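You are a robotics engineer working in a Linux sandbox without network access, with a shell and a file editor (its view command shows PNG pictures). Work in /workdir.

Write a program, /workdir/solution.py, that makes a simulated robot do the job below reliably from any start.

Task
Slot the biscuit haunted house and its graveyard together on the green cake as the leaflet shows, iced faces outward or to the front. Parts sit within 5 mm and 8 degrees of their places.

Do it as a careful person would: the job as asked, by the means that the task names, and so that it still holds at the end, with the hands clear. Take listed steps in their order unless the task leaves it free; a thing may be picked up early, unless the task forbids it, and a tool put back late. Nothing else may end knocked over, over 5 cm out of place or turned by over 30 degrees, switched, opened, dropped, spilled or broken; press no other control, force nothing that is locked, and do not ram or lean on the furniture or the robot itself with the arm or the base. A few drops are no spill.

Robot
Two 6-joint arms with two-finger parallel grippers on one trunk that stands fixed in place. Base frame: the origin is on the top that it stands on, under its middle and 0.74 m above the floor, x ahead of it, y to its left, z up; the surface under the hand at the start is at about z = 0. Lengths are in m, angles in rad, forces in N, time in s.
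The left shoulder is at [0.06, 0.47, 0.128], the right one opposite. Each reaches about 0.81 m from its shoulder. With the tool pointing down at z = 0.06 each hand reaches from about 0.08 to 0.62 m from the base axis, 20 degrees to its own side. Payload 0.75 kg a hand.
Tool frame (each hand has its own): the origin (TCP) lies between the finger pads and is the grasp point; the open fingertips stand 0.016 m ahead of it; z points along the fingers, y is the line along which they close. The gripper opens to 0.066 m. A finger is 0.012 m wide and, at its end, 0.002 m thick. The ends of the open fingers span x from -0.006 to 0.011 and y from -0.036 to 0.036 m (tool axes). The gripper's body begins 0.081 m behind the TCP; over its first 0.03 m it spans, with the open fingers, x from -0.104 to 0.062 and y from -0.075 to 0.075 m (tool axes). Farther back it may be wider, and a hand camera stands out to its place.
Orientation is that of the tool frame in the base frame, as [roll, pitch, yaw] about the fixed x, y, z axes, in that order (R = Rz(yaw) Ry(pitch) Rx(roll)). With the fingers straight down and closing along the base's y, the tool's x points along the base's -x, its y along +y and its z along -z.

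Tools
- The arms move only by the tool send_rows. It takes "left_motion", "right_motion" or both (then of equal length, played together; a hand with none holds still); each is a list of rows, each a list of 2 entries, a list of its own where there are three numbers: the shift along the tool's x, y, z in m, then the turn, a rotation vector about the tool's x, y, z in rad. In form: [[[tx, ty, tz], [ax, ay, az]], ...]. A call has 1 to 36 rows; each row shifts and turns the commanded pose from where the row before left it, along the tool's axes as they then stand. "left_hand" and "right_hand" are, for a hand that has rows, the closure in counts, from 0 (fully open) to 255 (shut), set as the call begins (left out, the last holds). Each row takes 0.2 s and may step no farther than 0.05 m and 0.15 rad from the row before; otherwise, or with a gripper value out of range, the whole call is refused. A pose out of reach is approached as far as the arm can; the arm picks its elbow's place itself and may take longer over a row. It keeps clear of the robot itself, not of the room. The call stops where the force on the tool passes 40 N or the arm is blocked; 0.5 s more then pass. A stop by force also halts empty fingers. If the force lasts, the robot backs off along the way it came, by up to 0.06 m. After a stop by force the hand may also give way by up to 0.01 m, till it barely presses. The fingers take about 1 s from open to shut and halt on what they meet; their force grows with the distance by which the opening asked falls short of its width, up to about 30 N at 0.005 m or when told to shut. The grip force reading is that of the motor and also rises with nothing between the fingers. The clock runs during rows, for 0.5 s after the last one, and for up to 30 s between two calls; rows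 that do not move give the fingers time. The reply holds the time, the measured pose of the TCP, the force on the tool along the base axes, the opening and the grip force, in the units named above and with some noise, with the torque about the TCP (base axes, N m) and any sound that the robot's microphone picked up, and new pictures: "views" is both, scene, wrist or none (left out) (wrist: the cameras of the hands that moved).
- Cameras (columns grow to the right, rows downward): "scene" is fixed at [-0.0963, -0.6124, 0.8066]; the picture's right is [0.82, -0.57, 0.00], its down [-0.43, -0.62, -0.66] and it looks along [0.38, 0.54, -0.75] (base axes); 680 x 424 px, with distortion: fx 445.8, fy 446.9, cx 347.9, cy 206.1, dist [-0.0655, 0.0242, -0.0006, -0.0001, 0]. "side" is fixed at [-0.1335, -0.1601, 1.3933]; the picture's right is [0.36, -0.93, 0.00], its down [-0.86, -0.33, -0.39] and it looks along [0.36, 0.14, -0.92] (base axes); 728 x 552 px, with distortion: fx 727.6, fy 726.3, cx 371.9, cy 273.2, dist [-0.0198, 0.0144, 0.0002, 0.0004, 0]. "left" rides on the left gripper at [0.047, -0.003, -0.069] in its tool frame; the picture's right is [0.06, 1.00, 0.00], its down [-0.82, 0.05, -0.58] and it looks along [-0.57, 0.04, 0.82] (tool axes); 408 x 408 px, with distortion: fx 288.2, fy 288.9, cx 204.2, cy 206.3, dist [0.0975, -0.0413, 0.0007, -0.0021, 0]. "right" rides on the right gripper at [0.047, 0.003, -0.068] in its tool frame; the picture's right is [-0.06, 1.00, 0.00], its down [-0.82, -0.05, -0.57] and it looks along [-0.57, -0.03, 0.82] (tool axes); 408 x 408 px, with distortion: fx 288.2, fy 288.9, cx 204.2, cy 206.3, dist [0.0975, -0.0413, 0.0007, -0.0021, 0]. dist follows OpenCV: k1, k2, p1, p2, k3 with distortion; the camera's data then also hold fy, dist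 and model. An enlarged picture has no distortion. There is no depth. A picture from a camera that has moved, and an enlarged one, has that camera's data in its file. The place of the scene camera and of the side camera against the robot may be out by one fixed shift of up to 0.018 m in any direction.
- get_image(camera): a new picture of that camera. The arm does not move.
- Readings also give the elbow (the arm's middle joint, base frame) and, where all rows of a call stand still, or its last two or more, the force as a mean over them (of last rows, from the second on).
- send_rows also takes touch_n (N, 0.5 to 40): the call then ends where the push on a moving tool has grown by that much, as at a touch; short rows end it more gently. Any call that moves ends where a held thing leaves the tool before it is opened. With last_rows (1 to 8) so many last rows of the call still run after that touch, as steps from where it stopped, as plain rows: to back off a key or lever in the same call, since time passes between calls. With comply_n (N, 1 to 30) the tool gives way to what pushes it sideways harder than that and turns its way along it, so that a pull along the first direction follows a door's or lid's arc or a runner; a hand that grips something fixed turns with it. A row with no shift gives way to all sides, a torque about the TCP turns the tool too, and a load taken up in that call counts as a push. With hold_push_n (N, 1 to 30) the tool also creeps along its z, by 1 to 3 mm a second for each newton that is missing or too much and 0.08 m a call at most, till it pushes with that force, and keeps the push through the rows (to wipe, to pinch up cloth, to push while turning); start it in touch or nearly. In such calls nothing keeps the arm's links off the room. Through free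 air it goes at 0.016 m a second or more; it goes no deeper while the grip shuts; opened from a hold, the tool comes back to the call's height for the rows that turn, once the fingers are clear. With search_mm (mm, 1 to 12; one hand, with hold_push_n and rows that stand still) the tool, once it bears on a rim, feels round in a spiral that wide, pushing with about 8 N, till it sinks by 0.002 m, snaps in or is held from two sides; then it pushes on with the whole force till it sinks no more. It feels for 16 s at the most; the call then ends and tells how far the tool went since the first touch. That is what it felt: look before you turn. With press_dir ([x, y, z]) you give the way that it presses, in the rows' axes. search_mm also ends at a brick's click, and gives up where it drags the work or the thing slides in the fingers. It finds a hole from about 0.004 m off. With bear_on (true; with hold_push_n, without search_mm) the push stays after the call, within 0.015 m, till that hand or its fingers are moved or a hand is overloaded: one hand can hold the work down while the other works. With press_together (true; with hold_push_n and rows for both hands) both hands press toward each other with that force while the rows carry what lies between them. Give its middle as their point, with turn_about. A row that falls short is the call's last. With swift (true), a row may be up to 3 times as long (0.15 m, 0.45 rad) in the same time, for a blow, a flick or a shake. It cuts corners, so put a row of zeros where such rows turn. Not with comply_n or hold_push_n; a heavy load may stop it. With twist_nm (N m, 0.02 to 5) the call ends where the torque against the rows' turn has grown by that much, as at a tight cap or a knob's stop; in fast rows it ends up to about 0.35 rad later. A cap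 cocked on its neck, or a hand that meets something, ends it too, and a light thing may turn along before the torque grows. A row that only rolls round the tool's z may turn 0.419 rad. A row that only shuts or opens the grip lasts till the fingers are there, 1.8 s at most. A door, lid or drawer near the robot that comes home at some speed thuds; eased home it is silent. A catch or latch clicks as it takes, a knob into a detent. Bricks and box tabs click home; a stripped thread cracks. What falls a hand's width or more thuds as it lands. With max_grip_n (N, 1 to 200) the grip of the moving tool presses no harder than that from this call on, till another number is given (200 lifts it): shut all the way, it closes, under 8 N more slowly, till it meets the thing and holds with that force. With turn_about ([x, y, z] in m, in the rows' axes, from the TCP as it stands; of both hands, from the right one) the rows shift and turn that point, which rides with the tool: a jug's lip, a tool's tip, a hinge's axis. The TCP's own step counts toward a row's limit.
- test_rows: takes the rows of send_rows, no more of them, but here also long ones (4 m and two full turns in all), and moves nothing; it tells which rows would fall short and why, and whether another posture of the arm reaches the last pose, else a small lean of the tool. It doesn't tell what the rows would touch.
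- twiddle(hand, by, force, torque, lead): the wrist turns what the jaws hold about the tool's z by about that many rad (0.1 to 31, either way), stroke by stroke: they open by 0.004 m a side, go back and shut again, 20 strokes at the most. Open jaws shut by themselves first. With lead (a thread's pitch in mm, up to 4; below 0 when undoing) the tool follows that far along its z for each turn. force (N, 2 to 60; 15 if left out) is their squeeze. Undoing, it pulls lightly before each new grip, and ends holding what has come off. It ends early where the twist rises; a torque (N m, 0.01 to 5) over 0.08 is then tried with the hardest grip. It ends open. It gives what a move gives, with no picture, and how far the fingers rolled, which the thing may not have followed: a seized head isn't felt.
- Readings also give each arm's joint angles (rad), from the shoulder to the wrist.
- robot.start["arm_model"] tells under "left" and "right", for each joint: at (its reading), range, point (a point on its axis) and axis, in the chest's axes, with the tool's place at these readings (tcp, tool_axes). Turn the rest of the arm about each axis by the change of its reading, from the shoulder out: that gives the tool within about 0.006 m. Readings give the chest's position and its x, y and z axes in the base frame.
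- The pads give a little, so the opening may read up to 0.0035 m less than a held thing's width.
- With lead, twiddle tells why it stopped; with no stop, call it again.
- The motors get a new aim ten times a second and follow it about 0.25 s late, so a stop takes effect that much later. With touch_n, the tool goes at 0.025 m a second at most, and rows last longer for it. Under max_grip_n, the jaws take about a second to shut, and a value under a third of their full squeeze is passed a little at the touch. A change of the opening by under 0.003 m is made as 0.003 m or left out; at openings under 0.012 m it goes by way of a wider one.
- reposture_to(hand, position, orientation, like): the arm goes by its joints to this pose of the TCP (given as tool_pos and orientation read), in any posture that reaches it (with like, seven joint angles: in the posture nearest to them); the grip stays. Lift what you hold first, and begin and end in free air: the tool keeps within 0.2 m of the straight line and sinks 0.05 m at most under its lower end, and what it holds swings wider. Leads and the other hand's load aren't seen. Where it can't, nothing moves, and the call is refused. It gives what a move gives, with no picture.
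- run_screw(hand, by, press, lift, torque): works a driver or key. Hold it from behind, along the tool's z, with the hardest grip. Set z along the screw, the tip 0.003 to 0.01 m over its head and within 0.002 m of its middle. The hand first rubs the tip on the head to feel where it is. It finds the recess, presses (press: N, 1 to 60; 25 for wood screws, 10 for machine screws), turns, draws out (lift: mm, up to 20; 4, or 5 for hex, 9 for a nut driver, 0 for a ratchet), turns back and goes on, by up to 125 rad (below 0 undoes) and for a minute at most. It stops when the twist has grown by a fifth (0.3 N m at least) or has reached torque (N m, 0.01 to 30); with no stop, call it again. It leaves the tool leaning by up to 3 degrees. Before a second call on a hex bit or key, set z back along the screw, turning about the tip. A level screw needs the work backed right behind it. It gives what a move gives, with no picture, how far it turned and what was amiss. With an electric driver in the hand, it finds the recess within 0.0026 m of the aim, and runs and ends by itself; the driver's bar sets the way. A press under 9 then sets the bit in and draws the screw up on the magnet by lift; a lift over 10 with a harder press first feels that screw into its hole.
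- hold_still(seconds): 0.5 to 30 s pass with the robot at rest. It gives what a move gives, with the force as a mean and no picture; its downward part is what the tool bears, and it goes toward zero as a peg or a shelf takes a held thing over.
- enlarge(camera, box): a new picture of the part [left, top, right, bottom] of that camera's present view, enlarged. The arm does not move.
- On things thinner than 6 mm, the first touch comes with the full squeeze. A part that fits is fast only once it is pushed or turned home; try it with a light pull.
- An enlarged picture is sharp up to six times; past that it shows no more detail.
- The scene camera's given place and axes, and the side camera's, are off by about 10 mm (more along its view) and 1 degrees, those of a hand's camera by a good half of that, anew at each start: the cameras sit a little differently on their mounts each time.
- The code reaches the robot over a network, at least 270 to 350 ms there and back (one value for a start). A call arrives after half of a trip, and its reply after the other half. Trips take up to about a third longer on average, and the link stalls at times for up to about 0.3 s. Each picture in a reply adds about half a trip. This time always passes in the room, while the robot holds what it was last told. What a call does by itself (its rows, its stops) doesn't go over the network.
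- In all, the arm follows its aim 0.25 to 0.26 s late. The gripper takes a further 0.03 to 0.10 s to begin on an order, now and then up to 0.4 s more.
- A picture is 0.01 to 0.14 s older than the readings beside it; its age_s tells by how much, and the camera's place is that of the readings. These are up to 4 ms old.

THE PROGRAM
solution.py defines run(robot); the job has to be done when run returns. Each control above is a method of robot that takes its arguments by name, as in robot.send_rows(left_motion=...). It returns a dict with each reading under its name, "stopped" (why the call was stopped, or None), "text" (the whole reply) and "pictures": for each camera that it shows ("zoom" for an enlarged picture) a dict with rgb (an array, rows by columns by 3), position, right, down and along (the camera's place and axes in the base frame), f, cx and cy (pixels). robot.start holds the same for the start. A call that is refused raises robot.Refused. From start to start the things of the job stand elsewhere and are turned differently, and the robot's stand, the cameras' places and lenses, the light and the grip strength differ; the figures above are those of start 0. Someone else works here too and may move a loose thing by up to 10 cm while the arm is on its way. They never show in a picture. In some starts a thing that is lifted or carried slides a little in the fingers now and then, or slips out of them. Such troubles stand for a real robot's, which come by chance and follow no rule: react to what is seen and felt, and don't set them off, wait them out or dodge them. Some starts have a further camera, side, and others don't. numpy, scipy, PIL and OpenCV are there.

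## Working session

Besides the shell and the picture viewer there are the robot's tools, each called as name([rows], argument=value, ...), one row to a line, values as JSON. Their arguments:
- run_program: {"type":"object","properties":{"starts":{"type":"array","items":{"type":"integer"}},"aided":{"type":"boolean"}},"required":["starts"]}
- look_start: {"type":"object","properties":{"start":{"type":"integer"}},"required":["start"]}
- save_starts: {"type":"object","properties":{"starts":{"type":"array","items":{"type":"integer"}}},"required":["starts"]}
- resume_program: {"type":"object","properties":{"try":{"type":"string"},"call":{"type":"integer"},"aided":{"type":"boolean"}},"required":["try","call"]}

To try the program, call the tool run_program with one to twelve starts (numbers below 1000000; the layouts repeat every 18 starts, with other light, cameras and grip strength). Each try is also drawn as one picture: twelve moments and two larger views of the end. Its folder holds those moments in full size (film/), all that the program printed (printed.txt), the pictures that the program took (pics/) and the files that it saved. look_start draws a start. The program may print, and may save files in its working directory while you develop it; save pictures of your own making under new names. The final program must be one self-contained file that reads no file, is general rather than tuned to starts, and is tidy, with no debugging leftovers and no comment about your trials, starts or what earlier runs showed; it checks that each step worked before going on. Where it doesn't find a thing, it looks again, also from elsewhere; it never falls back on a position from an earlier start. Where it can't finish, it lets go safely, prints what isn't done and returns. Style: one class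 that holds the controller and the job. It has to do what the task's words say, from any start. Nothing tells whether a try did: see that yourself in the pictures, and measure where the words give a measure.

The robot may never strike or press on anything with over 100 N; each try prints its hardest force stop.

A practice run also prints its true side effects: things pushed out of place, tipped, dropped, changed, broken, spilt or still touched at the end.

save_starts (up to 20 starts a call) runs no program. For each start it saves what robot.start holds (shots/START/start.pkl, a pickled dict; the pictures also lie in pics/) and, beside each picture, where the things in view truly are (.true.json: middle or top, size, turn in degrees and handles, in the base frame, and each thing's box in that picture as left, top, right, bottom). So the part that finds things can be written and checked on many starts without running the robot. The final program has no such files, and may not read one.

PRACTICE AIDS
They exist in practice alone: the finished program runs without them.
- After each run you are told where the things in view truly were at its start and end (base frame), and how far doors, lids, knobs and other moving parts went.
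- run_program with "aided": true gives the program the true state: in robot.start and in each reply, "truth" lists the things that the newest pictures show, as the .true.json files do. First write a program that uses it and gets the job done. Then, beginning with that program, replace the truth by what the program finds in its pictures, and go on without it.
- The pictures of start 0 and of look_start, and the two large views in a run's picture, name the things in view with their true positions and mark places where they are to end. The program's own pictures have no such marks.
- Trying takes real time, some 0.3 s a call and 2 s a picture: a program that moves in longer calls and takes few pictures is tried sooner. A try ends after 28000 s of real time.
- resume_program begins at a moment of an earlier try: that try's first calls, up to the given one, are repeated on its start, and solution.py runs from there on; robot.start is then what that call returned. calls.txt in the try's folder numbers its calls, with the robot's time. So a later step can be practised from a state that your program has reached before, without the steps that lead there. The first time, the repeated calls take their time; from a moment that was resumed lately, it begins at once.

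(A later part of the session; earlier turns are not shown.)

```bash
cd /workdir/dev; cat src/q_steps.py
```

```text
    # ------------------------------------------------------------ handling a part

    def outline_points(self, part, T):
        return apply(T, part.shape.marks)

    def close_on_round(self, arm, part):
        """Shuts the fingers gently on the pumpkin. If the other hand holds it off their middle,
        one finger meets it first; the other hand then has to give way."""
        self.ask_fingers(arm, 36 * MM)
        for force in (GENTLE_GRIP, 6, 6):
            self.ask_fingers(arm, 0, force)
            self.send(arm, [arm.aim] * 6)
            self.note("closed", part.kind, force, arm.gap * 1e3, arm.squeeze)
            if 20 * MM < arm.gap < 28.5 * MM:
                return self.ask_fingers(arm, 0, GENTLE_GRIP)
            if self.holder(part):
                self.ask_fingers(self.holder(part), 0, 1)
        raise RuntimeError("the fingers did not close on it")

    def close_on(self, arm, part):
        """Pinches a biscuit lightly. Fingers that meet it at speed dent it, so they are first
        set to a narrow range of openings, from which one short, slow stroke ends just on it."""
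        enough, empty = SURE_GRIP + 60 * part.shape.area, 0
        for attempt in range(40):
            if abs(arm.gap - RUN_UP) < 3.5 * MM:
                self.ask_fingers(arm, RUN_UP + 5.5 * MM)
            self.ask_fingers(arm, RUN_UP + self.random.uniform(-0.2, 0.2) * MM)
            start = arm.gap
            self.note("missed", start * 1e3) if abs(arm.gap - RUN_UP) >= (0.22 + 0.01 * attempt) * MM else 0
            if abs(arm.gap - RUN_UP) < (0.22 + 0.01 * attempt) * MM:
                self.ask_fingers(arm, arm.gap - PINCH_STROKE, GENTLE_GRIP)
                self.send(arm, [arm.aim] * 2, max_grip_n=200)
                self.note("closed", part.kind, start * 1e3, arm.gap * 1e3, arm.squeeze)
                if arm.squeeze >= max(enough, SURE_GRIP):
                    return
                enough, empty = enough - 0.1, empty + (arm.gap < 5.7 * MM and not self.holds(arm))
                if empty == 2:
                    break
        raise RuntimeError("the fingers did not close on it")

    def check_grip(self, arm, views, spread, afresh=False):
        """Measures how the load lies in the fingers, within a spread in the tool's axes; gives how
        far that was off. Afresh, it is expected to lie flat between them."""
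        part, tool = arm.load, self.tool(arm)
        before = tool @ invert(arm.grip)
        if part.shape.round:
            spread = (2, 1, 2, 8, 12, 8) if afresh else (1, 0.5, 1, 3, 3, 3)
        prior = tool @ invert(squared(arm.grip)) if afresh and not part.shape.round else None
        fit = self.fit_part(part, views, before, spread, tool @ pose(PINCH), prior)
        if (fit.count < 25 and afresh) or (fit.count > 8 and fit.support < 0.4):
            raise RuntimeError("it is not to be seen in the fingers")
        arm.grip = invert(fit.pose) @ tool
        self.note("grip", arm.squeeze, untwist(invert(pose(PINCH)) @ invert(arm.grip) @ squared(arm.grip) @ pose(PINCH))[[1, 3, 5]] * (1e3, 1 / DEG, 1 / DEG))
        return length(self.outline_points(part, fit.pose) - self.outline_points(part, before)).max()

    def pinch(self, arm, part, grip):
        """Goes in from the drawn-back pose and shuts the fingers lightly on the part."""
        at = self.where(part)
        goal, start = at @ grip, drawn_back(at @ grip, way_out(part.shape, grip))
        self.settle(arm, start, pose(PINCH), (3, 2, 4, 25, 25, 25), 3)
        arm.way_back = start
        if arm.gap < 16 * MM:
            near = drawn_back(start, -10 * MM)
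            self.slide(arm, near)
            self.settle(arm, near, pose(PINCH), (2, 0.7, 1.2, 15, 20, 15), 5)
        self.slide(arm, goal)
        self.settle(arm, goal, pose(PINCH), (1.3, 0.6, 1.3, 15, 20, 15), 6)
        grip = invert(at) @ self.tool(arm)
        if part.shape.round:
            self.close_on_round(arm, part)
            return grip
        self.close_on(arm, part)
        return squared(grip)

    def let_go(self, arm):
        """Opens the fingers and draws them off the part."""
        part = arm.load
        part.pose, arm.way_back = self.where(part), drawn_back(self.tool(arm), way_out(part.shape, arm.grip))
        arm.load = None
        self.set_fingers(arm, self.opening(part, True))
        self.go_back(arm)

    def go_back(self, arm):
        goal, arm.way_back = arm.way_back, None
        self.slide(arm, goal)

    def take(self, arm, part, grip):
        """Picks a part up, after a last look from close by."""
        self.set_fingers(arm, self.opening(part))
        self.travel(arm, self.joints(arm, drawn_back(part.pose @ grip, way_out(part.shape, grip))))
        view = self.look(arm)
        if part.rack and not self.fit_rack(part.rack, view, self.racks[part.rack], 0.38):
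            self.find_rack(part.rack)
            raise RuntimeError("its rack is not where it was")
        spread = (1.5, 1.5, 1.5, 2, 1, 2) if part.shape.round else (1.5, 0.5, 1.0, 3, 1, 0.5)
        fit = self.fit_part(part, [view], part.pose, spread)
        if fit.support < 0.4:
            part.last, part.pose = part.pose, part.pose if part.rack else None
            raise RuntimeError("it is not where it was")
        part.pose = fit.pose
        inward = 2 * MM * unit((arm.shoulder - part.pose[:3, 3]) * (1, 1, 0))
        ahead = [self.joints(arm, shifted(part.pose @ grip, inward + lift * Z)) for lift in np.arange(0, 0.06, 0.01)]
        self.rehearse(arm, [q + give(q)[0] for q in ahead])
        arm.grip, arm.load, part.rack = self.pinch(arm, part, grip), part, None
        T = self.tool(arm)
        arm.way_back = None
        self.slide(arm, shifted(T, 20 * MM * Z), step=6 * MM)
        self.slide(arm, shifted(T, 50 * MM * Z))

    def hand_over(self, giver, meeting, grip):
        """Passes the load to the other hand, which takes it with this grip."""
        part, taker = giver.load, self.other(giver)
        self.travel(giver, self.joints(giver, meeting @ giver.grip))
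        points = self.outline_points(part, self.where(part))
        views = self.two_looks(taker, [points], self.loaded_body(giver), self.face(part, meeting), steep=(0, 60))
        self.check_grip(giver, views, (3, 1.5, 3, 3, 10, 1), afresh=True)
        goal, gap = self.where(part) @ grip, self.opening(part)
        if not np.isfinite(self.strain(taker, [goal[None]], [0], gap, self.body(giver, gap=gap), 0)[0]):
            raise RuntimeError("the hands would meet")
        self.set_fingers(taker, gap)
        self.travel(taker, self.joints(taker, drawn_back(goal, way_out(part.shape, grip))), make_room=False)
        taker.grip = self.pinch(taker, part, grip)
        taker.load, taker.way_back = part, None
        self.let_go(giver)

    def face(self, part, T):
        return None if part.shape.round else T[:3, 2]

    def post_watcher(self, arm, place, goal):
        """Measures the load and what will carry it, and leaves the free hand where it sees the load
        go into its place. Gives the points to watch."""
        part = arm.load
        mouth = self.above(arm, place, goal, place.mouth + 3 * MM)
        tools = [mouth @ arm.grip, goal @ place.release @ arm.grip]
        tools.append(drawn_back(tools[-1], way_out(part.shape, arm.grip)))
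        later = [(part.shape, mouth)] + [s for T in tools for s in self.body(arm, self.joints(arm, T), self.opening(part))]
        edges = apply(self.cake, CAKE.edges[:, :3])
        nearby = edges[np.argsort(length(edges - goal[:3, 3]))[:120:6]] + 2 * MM * Z
        points = [self.outline_points(part, mouth), nearby, self.outline_points(part, self.where(part))]
        views = self.two_looks(self.other(arm), points, self.body(arm), self.face(part, goal), later)
        if all([self.true_up(view).astray for view in views]):
            self.follow_cake(self.other(arm))
            raise RuntimeError("the cake is not where it was")
        for carrier in self.parts:
            if carrier.kind in place.on:
                meant = self.cake @ carrier.place.poses[0]
                carrier.pose = self.fit_part(carrier, views, carrier.pose, (0.3, 0.3, 0.3, 0.7, 0.3, 0.2), prior=meant).pose
        self.check_grip(arm, views, (3, 0.5, 3, 3, 10, 0.7), afresh=True)
        return np.vstack([points[0], nearby, self.outline_points(part, goal)])

    def put(self, arm, place, choice):
        """Lowers the load into its place, lets go, and checks that it sits there."""
        part, goal = arm.load, self.goals(place)[choice]

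        def at(lift):
            return self.above(arm, place, goal, lift) @ arm.grip

        def bring(lift, within, step=8 * MM):
            self.slide(arm, at(lift), step=step)
            self.settle(arm, at(lift), invert(arm.grip), within)

        def height():
            return (self.where(part) - goal @ place.release)[2, 3]

        def watch():
            return [self.true_up(self.look(self.other(arm), around))]

        def slipped():
            return self.check_grip(arm, watch(), (2, 0.25, 2, 0.5, 3, 0.3)) > 1.5 * MM

        self.travel(arm, self.joints(arm, at(place.clear)))
        around = self.post_watcher(arm, place, goal)
        goal = self.goals(place)[choice]
        if not np.isfinite(self.putting_cost(arm, part, place, goal, arm.grip[None], [0], -1.5 * MM)[0]):
            raise RuntimeError("it has shifted in the fingers")
        arm.way_back = at(place.clear)
        bring(place.clear, (2, 4, 2, 20, 20, 20))
        if place.skew:
            self.slide(arm, at(place.mouth + 8 * MM))
            slipped()
            bring(place.mouth + 8 * MM, (0.6, 1.5, 0.9, 15, 20, 8))
        for _ in range(3):
            self.slide(arm, at(place.mouth + 4 * MM), step=6 * MM)
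            if not slipped():
                break
        foot = invert(arm.grip)
        entry = self.joints(arm, at(place.mouth - 1 * MM))
        rise = np.eye(6)[1] / jacobian(entry + arm.errors[:6], foot[:3, 3])[2, 1]
        self.settle(arm, self.tool(arm, entry + 3.2 * MM * rise), foot, (0.4, 0.9, 0.4, 10, 8, 8))
        for depth in (5.5 * MM, 7 * MM):
            drop = place.mouth - depth - height()
            self.follow(arm, [arm.joints + t * drop * rise for t in eased(4)])
            blocked = slipped()
            self.note("found", untwist(invert(goal @ place.release) @ self.where(part)) * 1e3)
            if height() < place.mouth - (1.8 if blocked else 3) * MM:
                break
            if blocked:
                raise RuntimeError("it does not go in")
        for _ in range(3 + int(place.mouth / 0.02)):
            if height() < 2.5 * MM and (part.shape.round or apart(self.where(part), goal @ place.release)[1] < 2 * DEG):
                break
            bring(max(height() - 0.022, 1 * MM), (1.0, 1.0, 1.0, 15, 15, 15), 5 * MM)
            slipped()
            self.note("found", untwist(invert(goal @ place.release) @ self.where(part)) * 1e3)
        if height() > place.mouth - 3 * MM:
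            raise RuntimeError("it does not go in")
        self.let_go(arm)
        if not self.sits(part, goal, watch()):
            views = self.two_looks(self.other(arm), [self.outline_points(part, goal)], self.body(arm), self.face(part, goal))
            if not self.sits(part, goal, [self.true_up(view) for view in views]):
                if part.shape.round:
                    part.last, part.pose = part.pose, None
                raise RuntimeError("it does not sit right")
        part.place = place

    def sits(self, part, goal, views):
        """Measures a part that has been let go; whether it is at its goal."""
        fit = self.fit_part(part, views, goal, (1.5, 2, 0.5, 2, 1, 2))
        off, askew = apart(fit.pose, goal, part.shape.centre)
        self.note("PLACED", part.kind, fit.support, untwist(invert(goal) @ fit.pose) * np.repeat([1e3, 1 / DEG], 3))
        part.pose = fit.pose
        return fit.support > 0.45 and off < 3.5 * MM and askew < 5 * DEG

    def set_down(self, arm):
        """Lays a load that cannot be placed on a free spot of the table, as flat as the hand allows."""
        shape, count = arm.load.shape, 4000
        T = pose(self.random.uniform((0.1, -0.5, 0), (0.5, 0.5, 0), (count, 3)), Rotation.random(count, self.random).as_matrix())
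        balls = moved_balls(T, shape.balls)
        T[:, 2, 3] = 4 * MM - (balls[..., 2] - balls[..., 3]).min(axis=1)
        cost = np.where(room_of(moved_balls(T, shape.balls), self.things()) > 0.03, 100 * apply(T, shape.centre)[:, 2], np.inf)
        low = T @ arm.grip
        stages = [low, shifted(low, 0.05 * Z), drawn_back(low, way_out(shape, arm.grip))]
        cost = self.strain(arm, stages, cost, self.opening(arm.load), self.surroundings())
        if not np.isfinite(cost.min()):
            raise RuntimeError("there is no room to lay it down")
        self.travel(arm, self.joints(arm, stages[1][cost.argmin()]))
        self.slide(arm, low[cost.argmin()], step=6 * MM)
        part = arm.load
        self.let_go(arm)
        part.last, part.pose = part.pose, None

    # ------------------------------------------------------------ the job

    def recover(self):
        """After trouble: notes what has left the fingers, and backs out of tight spots."""
        for arm in self.arms:
            if arm.load and not self.holds(arm):
                arm.load.last, arm.load.pose, arm.load = self.where(arm.load), None, None
            if arm.way_back is not None:
                if not arm.load:
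                    self.set_fingers(arm, max(arm.gap, 22 * MM))
                self.go_back(arm)

    def carry(self, part, place):
        """Takes a part from wherever it is to a place."""
        if part.pose is None:
            if not part.shape.round:
                raise RuntimeError("lost")
            self.find_pumpkin(part)
            if part.pose is None:
                raise RuntimeError("it is nowhere to be seen")
        for _ in range(4):
            plan = self.best_plan(part, place)
            self.note("plan", part.kind, plan.cost, *([plan.arm.name, "handover" if plan.meeting is not None else "", apply(plan.grip, PINCH) * 1e3, plan.grip[:3, 2]] if np.isfinite(plan.cost) else []))
            if not np.isfinite(plan.cost):
                break
            if not self.holder(part):
                self.take(plan.arm, part, plan.grip)
            if plan.meeting is None:
                return self.put(plan.arm, place, plan.goal)
            self.hand_over(plan.arm, plan.meeting, plan.second)
        raise RuntimeError("no grip takes it there")

    def fill(self, place):
        """Brings a part of the right kind to a place; whether that worked."""
        part = None
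        for _ in range(14):
            try:
                self.recover()
                if part is None or part.rack:
                    part = self.choose(place)
                self.carry(part, place)
                return True
            except RuntimeError as trouble:
                self.note("TROUBLE", place.kind, trouble)
                print(f"{place.kind}: {trouble}")
        self.free_hands()
        return False

    def choose(self, place):
        """The part for a place that leaves the easiest ways for the others of its kind."""
        spare = [part for part in self.parts if part.kind == place.kind and not part.place]
        spare = [part for part in spare if part.pose is not None] or spare[:1]
        if len(spare) == 1:
            return spare[0]
        places = [place] + [later for later in LEAFLET if later.kind == place.kind and later is not place][1 - len(spare):]
        costs = np.array([[self.plan(part, later).cost for part in spare] for later in places])
        self.note("choose", costs.round(1).tolist())
        costs = np.vstack([np.minimum(costs[0], 1000), np.minimum(costs[1:], 25)])
        return spare[linear_sum_assignment(costs + self.random.uniform(0, 1, costs.shape))[1][0]]

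    def prepare(self):
        """Calibrates the arms and finds the things of the job."""
        self.learn_arms()
        for side in SEATS:
            self.find_rack(side)
        pumpkin = self.parts[-1]
        pumpkin.last = self.racks["right"] @ pose(RACK.middle)
        self.find_pumpkin(pumpkin)
        for arm in self.arms:
            self.hone(arm)

    def free_hands(self):
        """Lets go of everything safely and takes both arms away from the work."""
        for arm in self.arms * 3:
            try:
                self.recover()
                if arm.load:
                    self.set_down(arm)
                self.park(arm)
            except RuntimeError as trouble:
                print(f"clearing the {arm.name} hand: {trouble}")

    def build(self):
        """Does the job in the leaflet's order and tells what is left undone."""
        try:
            self.prepare()
            for place in LEAFLET:
                self.note("=====", place.kind)
                if all(part.place for part in self.parts if part.kind in place.on):
                    self.fill(place)
        except RuntimeError as trouble:
            print(f"cannot begin: {trouble}")
        self.free_hands()
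        undone = [part.kind for part in self.parts if not part.place]
        print("Not in place: " + ", ".join(undone) if undone else "The house and its graveyard are built.")
```

```bash
cd /workdir/dev; cat src/n_look.py
```

```text
    # ------------------------------------------------------------ looking

    def look(self, arm, around=None):
        """A picture from the hand's camera, enlarged round some points if they are given, with
        the camera's true pose."""
        box = None
        if around is not None:
            arm.lens.pose = self.tool(arm) @ self.mount(arm)
            pixels, width = project(arm.lens, around), arm.lens.rgb.shape[1]
            finest = width * arm.lens.focal[0] / (2500 * length(around.mean(axis=0) - arm.lens.pose[:3, 3]))
            half = max(np.ptp(pixels, axis=0).max() + 40, finest) / 2
            if half < 0.42 * width:
                middle = np.clip((pixels.min(axis=0) + pixels.max(axis=0)) / 2, half, width - half)
                box = [int(v) for v in (*(middle - half), *(middle + half))]
        if box:
            view = make_view(self.robot.enlarge(camera=arm.name, box=box)["pictures"]["zoom"])
        else:
            view = make_view(self.robot.get_image(camera=arm.name)["pictures"][arm.name])
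        view.arm, view.joints, view.pose = arm, arm.joints, self.tool(arm) @ self.mount(arm)
        view.vague = finger_solids(self.tool(arm), arm.gap) + self.body(self.other(arm))
        return view

    def vantage(self, arm, points, solids, normal=None, facing=0.75, reach=(0.15, 0.34), steep=(12, 70), unlike=()):
        """Joint angles from which the hand's camera sees the first of some sets of points, and if
        it can the others. It faces them along their normal, and from another side than some eyes."""
        count, focus = 3000, points[0].mean(axis=0)
        rise, heading = self.random.uniform(*steep, count) * DEG, self.random.uniform(-math.pi, math.pi, count)
        distance = self.random.uniform(*reach, count)
        R = about(Z, heading) @ about(Y, 90 * DEG + rise) @ about(Z, self.random.uniform(-math.pi, math.pi, count))
        sight = R[..., 2]
        cameras = pose(focus - distance[:, None] * sight, R @ about(X, -14 * DEG))
        tools = cameras @ invert(self.mount(arm))
        cost = 0.6 * (distance / 0.2) ** 2
        if normal is not None:
            cost += short_of(abs(sight @ normal), facing, 0.22)
        for eye in unlike:
            cost += short_of(length(sight - unit(focus - eye)), 0.9, 0.2)
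        q = self.joints(arm, tools)
        cost += length((q - arm.joints) * JOINT_TRAVEL)
        cost[spare_travel(q) < 0.1] = np.inf
        cost[np.argsort(cost)[500:]] = np.inf
        cost = self.strain(arm, [tools], cost, WIDE_OPEN, solids, 11 * MM)
        best = np.argsort(cost)[:min(120, np.isfinite(cost).sum())]
        for k, group in enumerate(points):
            local = apply(invert(cameras[best]), group)
            x, y = local[..., 0] / local[..., 2], local[..., 1] / local[..., 2]
            seen = (abs(x) < 0.66) & (abs(y) < 0.66) & ((y < -0.2) | (abs(x) < 0.33))
            seen &= ~hidden(solids, np.repeat(cameras[best, :3, 3], len(group), axis=0),
                            np.tile(group, (len(best), 1)), -0.7 * MM).reshape(seen.shape)
            cost[best] += (2.5 if k else 7) * (1 - seen.mean(axis=1))
        if not len(best):
            raise RuntimeError(f"the {arm.name} camera cannot get a view")
        best = best[np.argmin(cost[best])]
        self.note("vantage", arm.name, cost[best], distance[best], round(rise[best] / DEG), round(heading[best] / DEG))
        return q[best]

    def look_from(self, arm, q, around=None):
        self.set_fingers(arm, WIDE_OPEN)
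        self.travel(arm, q, make_room=not self.other(arm).load)
        return self.look(arm, around)

    def two_looks(self, arm, points, solids, normal, later=(), **options):
        """Pictures of some sets of points from two sides. The first is made for the last set. The
        hand stays at the second, which faces the first set, clear of solids that will come later."""
        solids, around = self.surroundings() + solids, np.vstack(points)
        facing = self.vantage(arm, points, solids + list(later), normal, **options)
        eye = (self.tool(arm, facing) @ self.mount(arm))[:3, 3]
        aside = self.vantage(arm, points[::-1], solids, normal, facing=0.45, unlike=[eye], **options)
        return [self.look_from(arm, q, around) for q in (aside, facing)]

    def in_view(self):
        """All solids of the job that may hide one another."""
        return self.things() + [(arm.load.shape, self.where(arm.load)) for arm in self.arms if arm.load]

    def cake_sights(self, view, T):
        return [(view, visible_edges(view, [(CAKE, T)], T, self.in_view()[1:]))]

    def true_up(self, view):
        """Corrects a picture's pose by the cake's edges in it."""
        fit = refine(self.cake_sights(view, self.cake), self.cake, [0.7 * MM] * 3 + [0.002] * 3)
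        self.note("true up", view.arm.name, round(fit.support, 2), fit.count, untwist(invert(self.cake) @ fit.pose) * 1e3)
        view.pose, view.astray = self.cake @ invert(fit.pose) @ view.pose, fit.count > 30 and fit.support < 0.45
        return view

    def fit_part(self, part, views, T, spread, frame=None, prior=None):
        """Fits a part's pose to pictures, starting from T. It may differ from the prior by about the
        spread: mm along, and degrees about, the axes of a frame. Both are T if left out."""
        spread, frame = np.array(spread) * np.repeat([MM, DEG], 3), T if frame is None else frame
        inner, others = invert(frame) @ T, self.things(part)
        prior = frame if prior is None else prior @ invert(inner)

        def sights(F):
            solid = (part.shape, F @ inner)
            return [(view, visible_edges(view, [solid], F, others + [solid])) for view in views]

        def fitted(F):
            F = refine(sights(F), F, spread, (7, 5, 4, 3), prior).pose
            return refine(sights(F), F, spread, (3, 2, 2), prior)

        fits = [fitted(frame)]
        if fits[0].support < 0.72 or part.shape.round:
            shifts = grid(*[(axis * 2 * MM, int(2.5 * s / (2 * MM))) for axis, s in zip(frame[:3, :3].T, spread)])
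            if part.shape.round:
                poses = T @ turned_at(part.shape.centre, leanings(2.5 * spread[3:].max(), 6 * DEG))
                fits.append(fitted(likeliest(views, part.shape, poses, shifts, others) @ invert(inner)))
            else:
                size = length(np.cross(apply(inner, part.shape.marks)[:, None], np.eye(3))).max(axis=0)
                turns = grid(*[(axis * 3 * MM / r, int(2.5 * s * r / (3 * MM))) for axis, r, s in zip(np.eye(3), size, spread[3:])])
                fits.append(fitted(search(sights(frame), [frame @ pose(R=turn(v)) for v in turns], shifts, 2.5)))
        fit = fits[-1] if fits[-1].support > fits[0].support + 0.03 else fits[0]
        self.note("fit", part.kind, [round(f.support, 2) for f in fits], fit.count, untwist(invert(frame) @ fit.pose) * np.repeat([1e3, 1 / DEG], 3))
        fit.pose = fit.pose @ inner
        self.keep("fit", views, part.kind, T, fit.pose, others)
        return fit

    # ------------------------------------------------------------ calibrating

    def calibrate(self):
        """Fits both arms' errors and the cake's pose to all sightings of the cake."""
        spread = np.r_[ARM_SPREAD, ARM_SPREAD, 0.1, 0.1, 0.002, 0.3]
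        for _ in range(6):
            known = np.r_[self.left.errors, self.right.errors, 0, 0, self.cake[2, 3] - CAKE_TOP, 0]
            H, g = np.diag(spread ** -2.0), known / spread ** 2
            for seen in self.sightings:
                arm = seen.arm
                camera = self.tool(arm, seen.joints) @ self.mount(arm)
                miss = untwist(invert(self.cake @ seen.camera) @ camera)
                to_camera = np.kron(np.eye(2), camera[:3, :3].T)
                J, first = np.zeros((6, 38)), 0 if arm is self.left else 17
                J[:, first:first + 6] = to_camera @ jacobian(seen.joints + arm.errors[:6], self.mount(arm)[:3, 3])
                J[:, first + 6:first + 12] = np.eye(6)
                J[:, first + 12:first + 17] = carried(invert(camera) @ pose(arm.shoulder))[:, :5]
                J[:, 34:] = -carried(invert(camera) @ self.cake)[:, [0, 1, 2, 5]]
                seen.misfit = math.sqrt(miss @ seen.weight @ miss / 6)
                weight = seen.weight / (1 + (seen.misfit / 2) ** 2)
                H, g = H + J.T @ weight @ J, g + J.T @ weight @ miss
            step = -np.linalg.solve(H, g)
            self.left.errors, self.right.errors = self.left.errors + step[:17], self.right.errors + step[17:34]
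            self.scene = self.cake = self.cake @ flat_pose(*step[34:])

    def add_sighting(self, view, fit):
        """Keeps where a picture puts its camera relative to the cake, and how surely."""
        camera = invert(fit.pose) @ view.pose
        covariance = np.linalg.inv(carried(camera).T @ fit.information @ carried(camera)) + np.diag(VIEW_SPREAD ** 2)
        if not self.sightings:
            self.cake = flat_pose(*fit.pose[:2, 3], CAKE_TOP, yaw_of(fit.pose))
        self.sightings.append(Record(arm=view.arm, joints=view.joints, camera=camera, weight=np.linalg.inv(covariance)))
        self.calibrate()

    def rough_cake(self, *views):
        """Where the green patch in some pictures puts the cake, or None."""
        masks, grounds = zip(*[from_above(view, np.float32(greenness(view.rgb) > 0.22), CAKE_TOP) for view in views])
        cover, T = match_slab(np.max(masks, axis=0), grounds[0], CAKE, np.arange(-30, 31, 3) * DEG)
        return T if cover > 0.25 else None

    def find_cake(self, view, near):
        """Fits the cake to a hand's picture, though the camera's pose is only roughly known."""
        poses = [near @ turned_at(CAKE_MIDDLE, flat_pose(0, 0, z, yaw))
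                 for yaw in np.arange(-15, 16, 2.5) * DEG for z in (-0.02, 0, 0.02)]
        green = Record(**vars(view))
        green.tones = np.clip(greenness(view.rgb), 0, 0.4)
        T = search([(green, visible_edges(view, [(CAKE, near)], near))], poses,
                   grid((4 * MM * X, 15), (4 * MM * Y, 15)), 2.5)
        return self.fit_cake(view, T)

    def fit_cake(self, view, near):
        """The cake's pose in a picture, or None."""
        T = near
        for reaches in ((9, 7, 5, 4, 3, 2), (3, 2, 2)):
            fit = refine(self.cake_sights(view, T), T, [0.02] * 3 + [0.1] * 3, reaches)
            T = fit.pose
        self.note("cake", view.arm.name, round(fit.support, 2), fit.count, untwist(invert(near) @ fit.pose) * 1e3)
        return fit if fit.support > 0.6 and fit.count > 120 else None

    def cake_view(self, arm, tried):
        """A posture that shows the cake from well above all things, unlike those tried."""
        count, target = 4000, apply(self.cake, CAKE_MIDDLE)
        rise, heading, roll = self.random.uniform((40, -90, -180), (85, 90, 180), (count, 3)).T * DEG
        R = about(Z, heading) @ about(Y, 90 * DEG + rise) @ about(Z, roll)
        tools = pose(target - self.random.uniform(0.27, 0.34, (count, 1)) * R[..., 2], R) @ invert(self.mount(arm))
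        q, hand = self.joints(arm, tools), apply(tools, hand_balls(WIDE_OPEN)[:, :3])
        low, high = hand.min(axis=1), hand.max(axis=1)
        q = q[(spare_travel(q) > 0.15) & (abs(q[:, 3]) < 1.3) & (low[:, 2] > 0.21) & (low[:, 0] > 0.1)
              & (high[:, 0] < target[0] + 0.07) & (arm.side * tools[:, 1, 3] > -0.1)]
        q = q[self.room(arm, q, self.surroundings() + self.body(self.other(arm))) > 0.019]
        if not len(q):
            raise RuntimeError(f"the {arm.name} camera cannot get a view")
        weights = np.array([3, 2, 2, 1.5, 1.5, 0.7])
        if not tried:
            return q[np.argmin(length((q - np.median(q, axis=0)) * weights))]
        return q[np.argmax(length((q[:, None] - np.array(tried)) * weights).min(axis=1))]

    def learn_arms(self):
        """Finds the cake and looks at it from many postures, till both arms are calibrated."""
        self.cake = self.rough_cake(*map(make_view, self.robot.start["pictures"].values()))
        if self.cake is None:
            self.cake = flat_pose(0.36, 0.1, CAKE_TOP, 0)
        self.scene = self.cake
        for arm in self.arms:
            self.park(arm)
        for arm in self.arms:
            tried, seen = [], 0
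            while seen < 7:
                if len(tried) == 16:
                    raise RuntimeError("the cake is not to be seen")
                tried.append(self.cake_view(arm, tried))
                self.travel(arm, tried[-1])
                view = self.look(arm)
                near = self.cake if seen else self.rough_cake(view)
                fit = self.find_cake(view, near) if near is not None else None
                if fit:
                    self.add_sighting(view, fit)
                    seen += 1
            self.note("errors", arm.errors * 1e3, self.cake[:3, 3] * 1e3, yaw_of(self.cake) / DEG, np.array([s.misfit for s in self.sightings]))
            self.park(arm)

    def hone(self, arm):
        """Sharpens an arm's calibration by looks at the cake from close by, all round."""
        for k in range(10):
            middle = apply(self.cake, CAKE_MIDDLE + self.random.uniform(-1, 1, 3) * (0.04, 0.06, 0))
            points, rise = middle + grid((0.04 * X, 1), (0.04 * Y, 1)) + 3 * MM * Z, (25, 45, 65)[k % 3]
            view = self.look_from(arm, self.vantage(arm, [points], self.surroundings(), about(Z, 2 * k) @ X,
                                                    steep=(rise - 8, rise + 8)))
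            shifts = grid((1.3 * MM * view.pose[:3, 0], 7), (1.3 * MM * view.pose[:3, 1], 7))
            fit = self.fit_cake(view, search(self.cake_sights(view, self.cake), [self.cake], shifts, 1.6))
            if fit:
                self.add_sighting(view, fit)
        self.note("errors", arm.errors * 1e3, self.cake[:3, 3] * 1e3, yaw_of(self.cake) / DEG, np.array([s.misfit for s in self.sightings if s.arm is arm]))
        self.park(arm)

    # ------------------------------------------------------------ finding things

    def follow_cake(self, arm):
        """Finds the cake anew, and moves along all that stands on it."""
        tried = []
        for _ in range(4):
            tried.append(self.cake_view(arm, tried))
            view = self.look_from(arm, tried[-1])
            near = self.rough_cake(view)
            fit = self.find_cake(view, self.cake if near is None else near)
            if fit:
                before, self.cake = self.cake, flat_pose(*fit.pose[:2, 3], self.cake[2, 3], yaw_of(fit.pose))
                for part in self.parts:
                    if part.place:
                        part.pose = self.cake @ invert(before) @ part.pose
                return

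    def rack_sights(self, side, view, T):
        members = [(RACK, T)] + [(part.shape, T @ part.seat) for part in self.parts if part.rack == side]
        return [(view, visible_edges(view, members, T, members))]

    def fit_rack(self, side, view, T, least):
        """Fits a rack with its parts to a picture, starting from T; whether it was there."""
        start = T
        for reaches in ((7, 5, 4, 3), (3, 2, 2)):
            fit = refine(self.rack_sights(side, view, T), T, (4 * MM, 4 * MM, 0.5 * MM, 0.001, 0.001, 0.02), reaches)
            T = flat_pose(*fit.pose[:2, 3], 0, yaw_of(fit.pose))
        self.note("rack", side, round(fit.support, 2), fit.count, untwist(invert(start) @ T) * 1e3)
        self.keep("rack", [view], side, start, T, [(RACK, T)] + [(p.shape, T @ p.seat) for p in self.parts if p.rack == side])
        if fit.support < least:
            return False
        self.racks[side] = T
        for part in self.parts:
            if part.rack == side:
                part.pose = T @ part.seat
        return True

    def find_rack(self, side):
        """Looks for the rack on one side of the cake."""
        arm, eyes = self.left if side == "left" else self.right, []
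        near = self.racks.get(side, self.scene @ pose((RACK_ZONES[side].middle - RACK.middle) * (1, 1, 0) - CAKE_TOP * Z))
        poses = [near @ turned_at(RACK.middle, spin(Z, yaw)) for yaw in np.arange(-30, 31, 2) * DEG]
        points = apply(near, RACK.middle + grid((0.06 * X, 2), (0.06 * Y, 2)) + 0.04 * Z)
        for _ in range(4):
            view = self.look_from(arm, self.vantage(arm, [points], self.surroundings(), reach=(0.3, 0.38),
                                                    steep=(50, 75), unlike=eyes))
            T = search(self.rack_sights(side, view, near), poses, grid((4 * MM * X, 27), (4 * MM * Y, 27)), 2.5)
            if self.fit_rack(side, view, T, 0.5):
                return
            eyes.append(view.pose[:3, 3])
        raise RuntimeError(f"the {side} rack is not to be seen")

    def sweep(self, likely):
        """Pictures of the table: of some likely spots, and then of all the rest."""
        spots = np.array([0.3, -0.09, 25 * MM]) + grid((0.16 * X, 2), (0.18 * Y, 2))
        for spot in likely + list(spots[np.argsort(length(spots - likely[-1]))]):
            arm = min([arm for arm in self.arms if not arm.load], key=lambda arm: length(arm.shoulder - spot))
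            points = spot + grid((0.04 * X, 2), (0.04 * Y, 2))
            try:
                yield self.look_from(arm, self.vantage(arm, [points], self.surroundings(), reach=(0.25, 0.4), steep=(40, 85)))
            except RuntimeError as trouble:
                print(f"no view of a spot: {trouble}")

    def inspect(self, part, arm, spot):
        """Looks at an orange spot from two sides; the pumpkin's pose if it is there, else None."""
        shape = part.shape
        points = spot + grid((0.025 * X, 1), (0.025 * Y, 1), (0.015 * Z, 1))
        try:
            views = self.two_looks(arm, [points], [], None, reach=(0.17, 0.3), steep=(25, 70))
        except RuntimeError:
            return None
        found = [min(orange_spots(view), key=lambda other: length(other - spot), default=None) for view in views]
        self.keep("spot", views, part.kind, pose(spot), pose(spot), [])
        if any(point is None for point in found):
            return None
        centre, miss = crossing(views, np.array(found))
        poses = pose(centre) @ UPRIGHT @ leanings(180 * DEG, 7 * DEG) @ pose(-shape.centre)
        poses = poses[abs(room_of(moved_balls(poses, shape.balls), self.surroundings())) < 5 * MM]
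        self.note("spot", spot * 1e3, centre * 1e3, miss * 1e3, len(poses))
        if miss > 4 * MM or not len(poses):
            return None
        T = likeliest(views, shape, poses, grid(*[(1.5 * MM * axis, 1) for axis in np.eye(3)]), self.things())
        fit = self.fit_part(part, views, T, (2, 2, 2, 4, 1, 4), T @ pose(shape.centre))
        return fit.pose if fit.support > 0.45 else None

    def loose_spots(self, view):
        """The orange spots in a picture that are not on a known thing."""
        solids = self.surroundings()
        return [spot for spot in orange_spots(view) if not hidden(solids, view.pose[:3, 3], spot[None], 2 * MM)[0]]

    def find_pumpkin(self, part):
        """Looks for the pumpkin where the fixed cameras see orange, where it last was, and all over."""
        overviews = [make_view(self.robot.get_image(camera=name)["pictures"][name])
                     for name in ("side", "scene") if name in self.robot.start["pictures"]]
        likely, tried = [spot for view in overviews for spot in self.loose_spots(view)[:1]], []
        self.note("likely", np.array(likely) * 1e3)
        for view in self.sweep(likely + [np.r_[part.last[:2, 3], 25 * MM]]):
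            for spot in self.loose_spots(view)[:2]:
                if sum(length(spot - other) < 0.02 for other in tried) < 3:
                    tried.append(spot)
                    part.pose = self.inspect(part, view.arm, spot)
                    if part.pose is not None:
                        self.note("pumpkin", apply(part.pose, part.shape.centre) * 1e3, part.pose[:3, 1])
                        return
```

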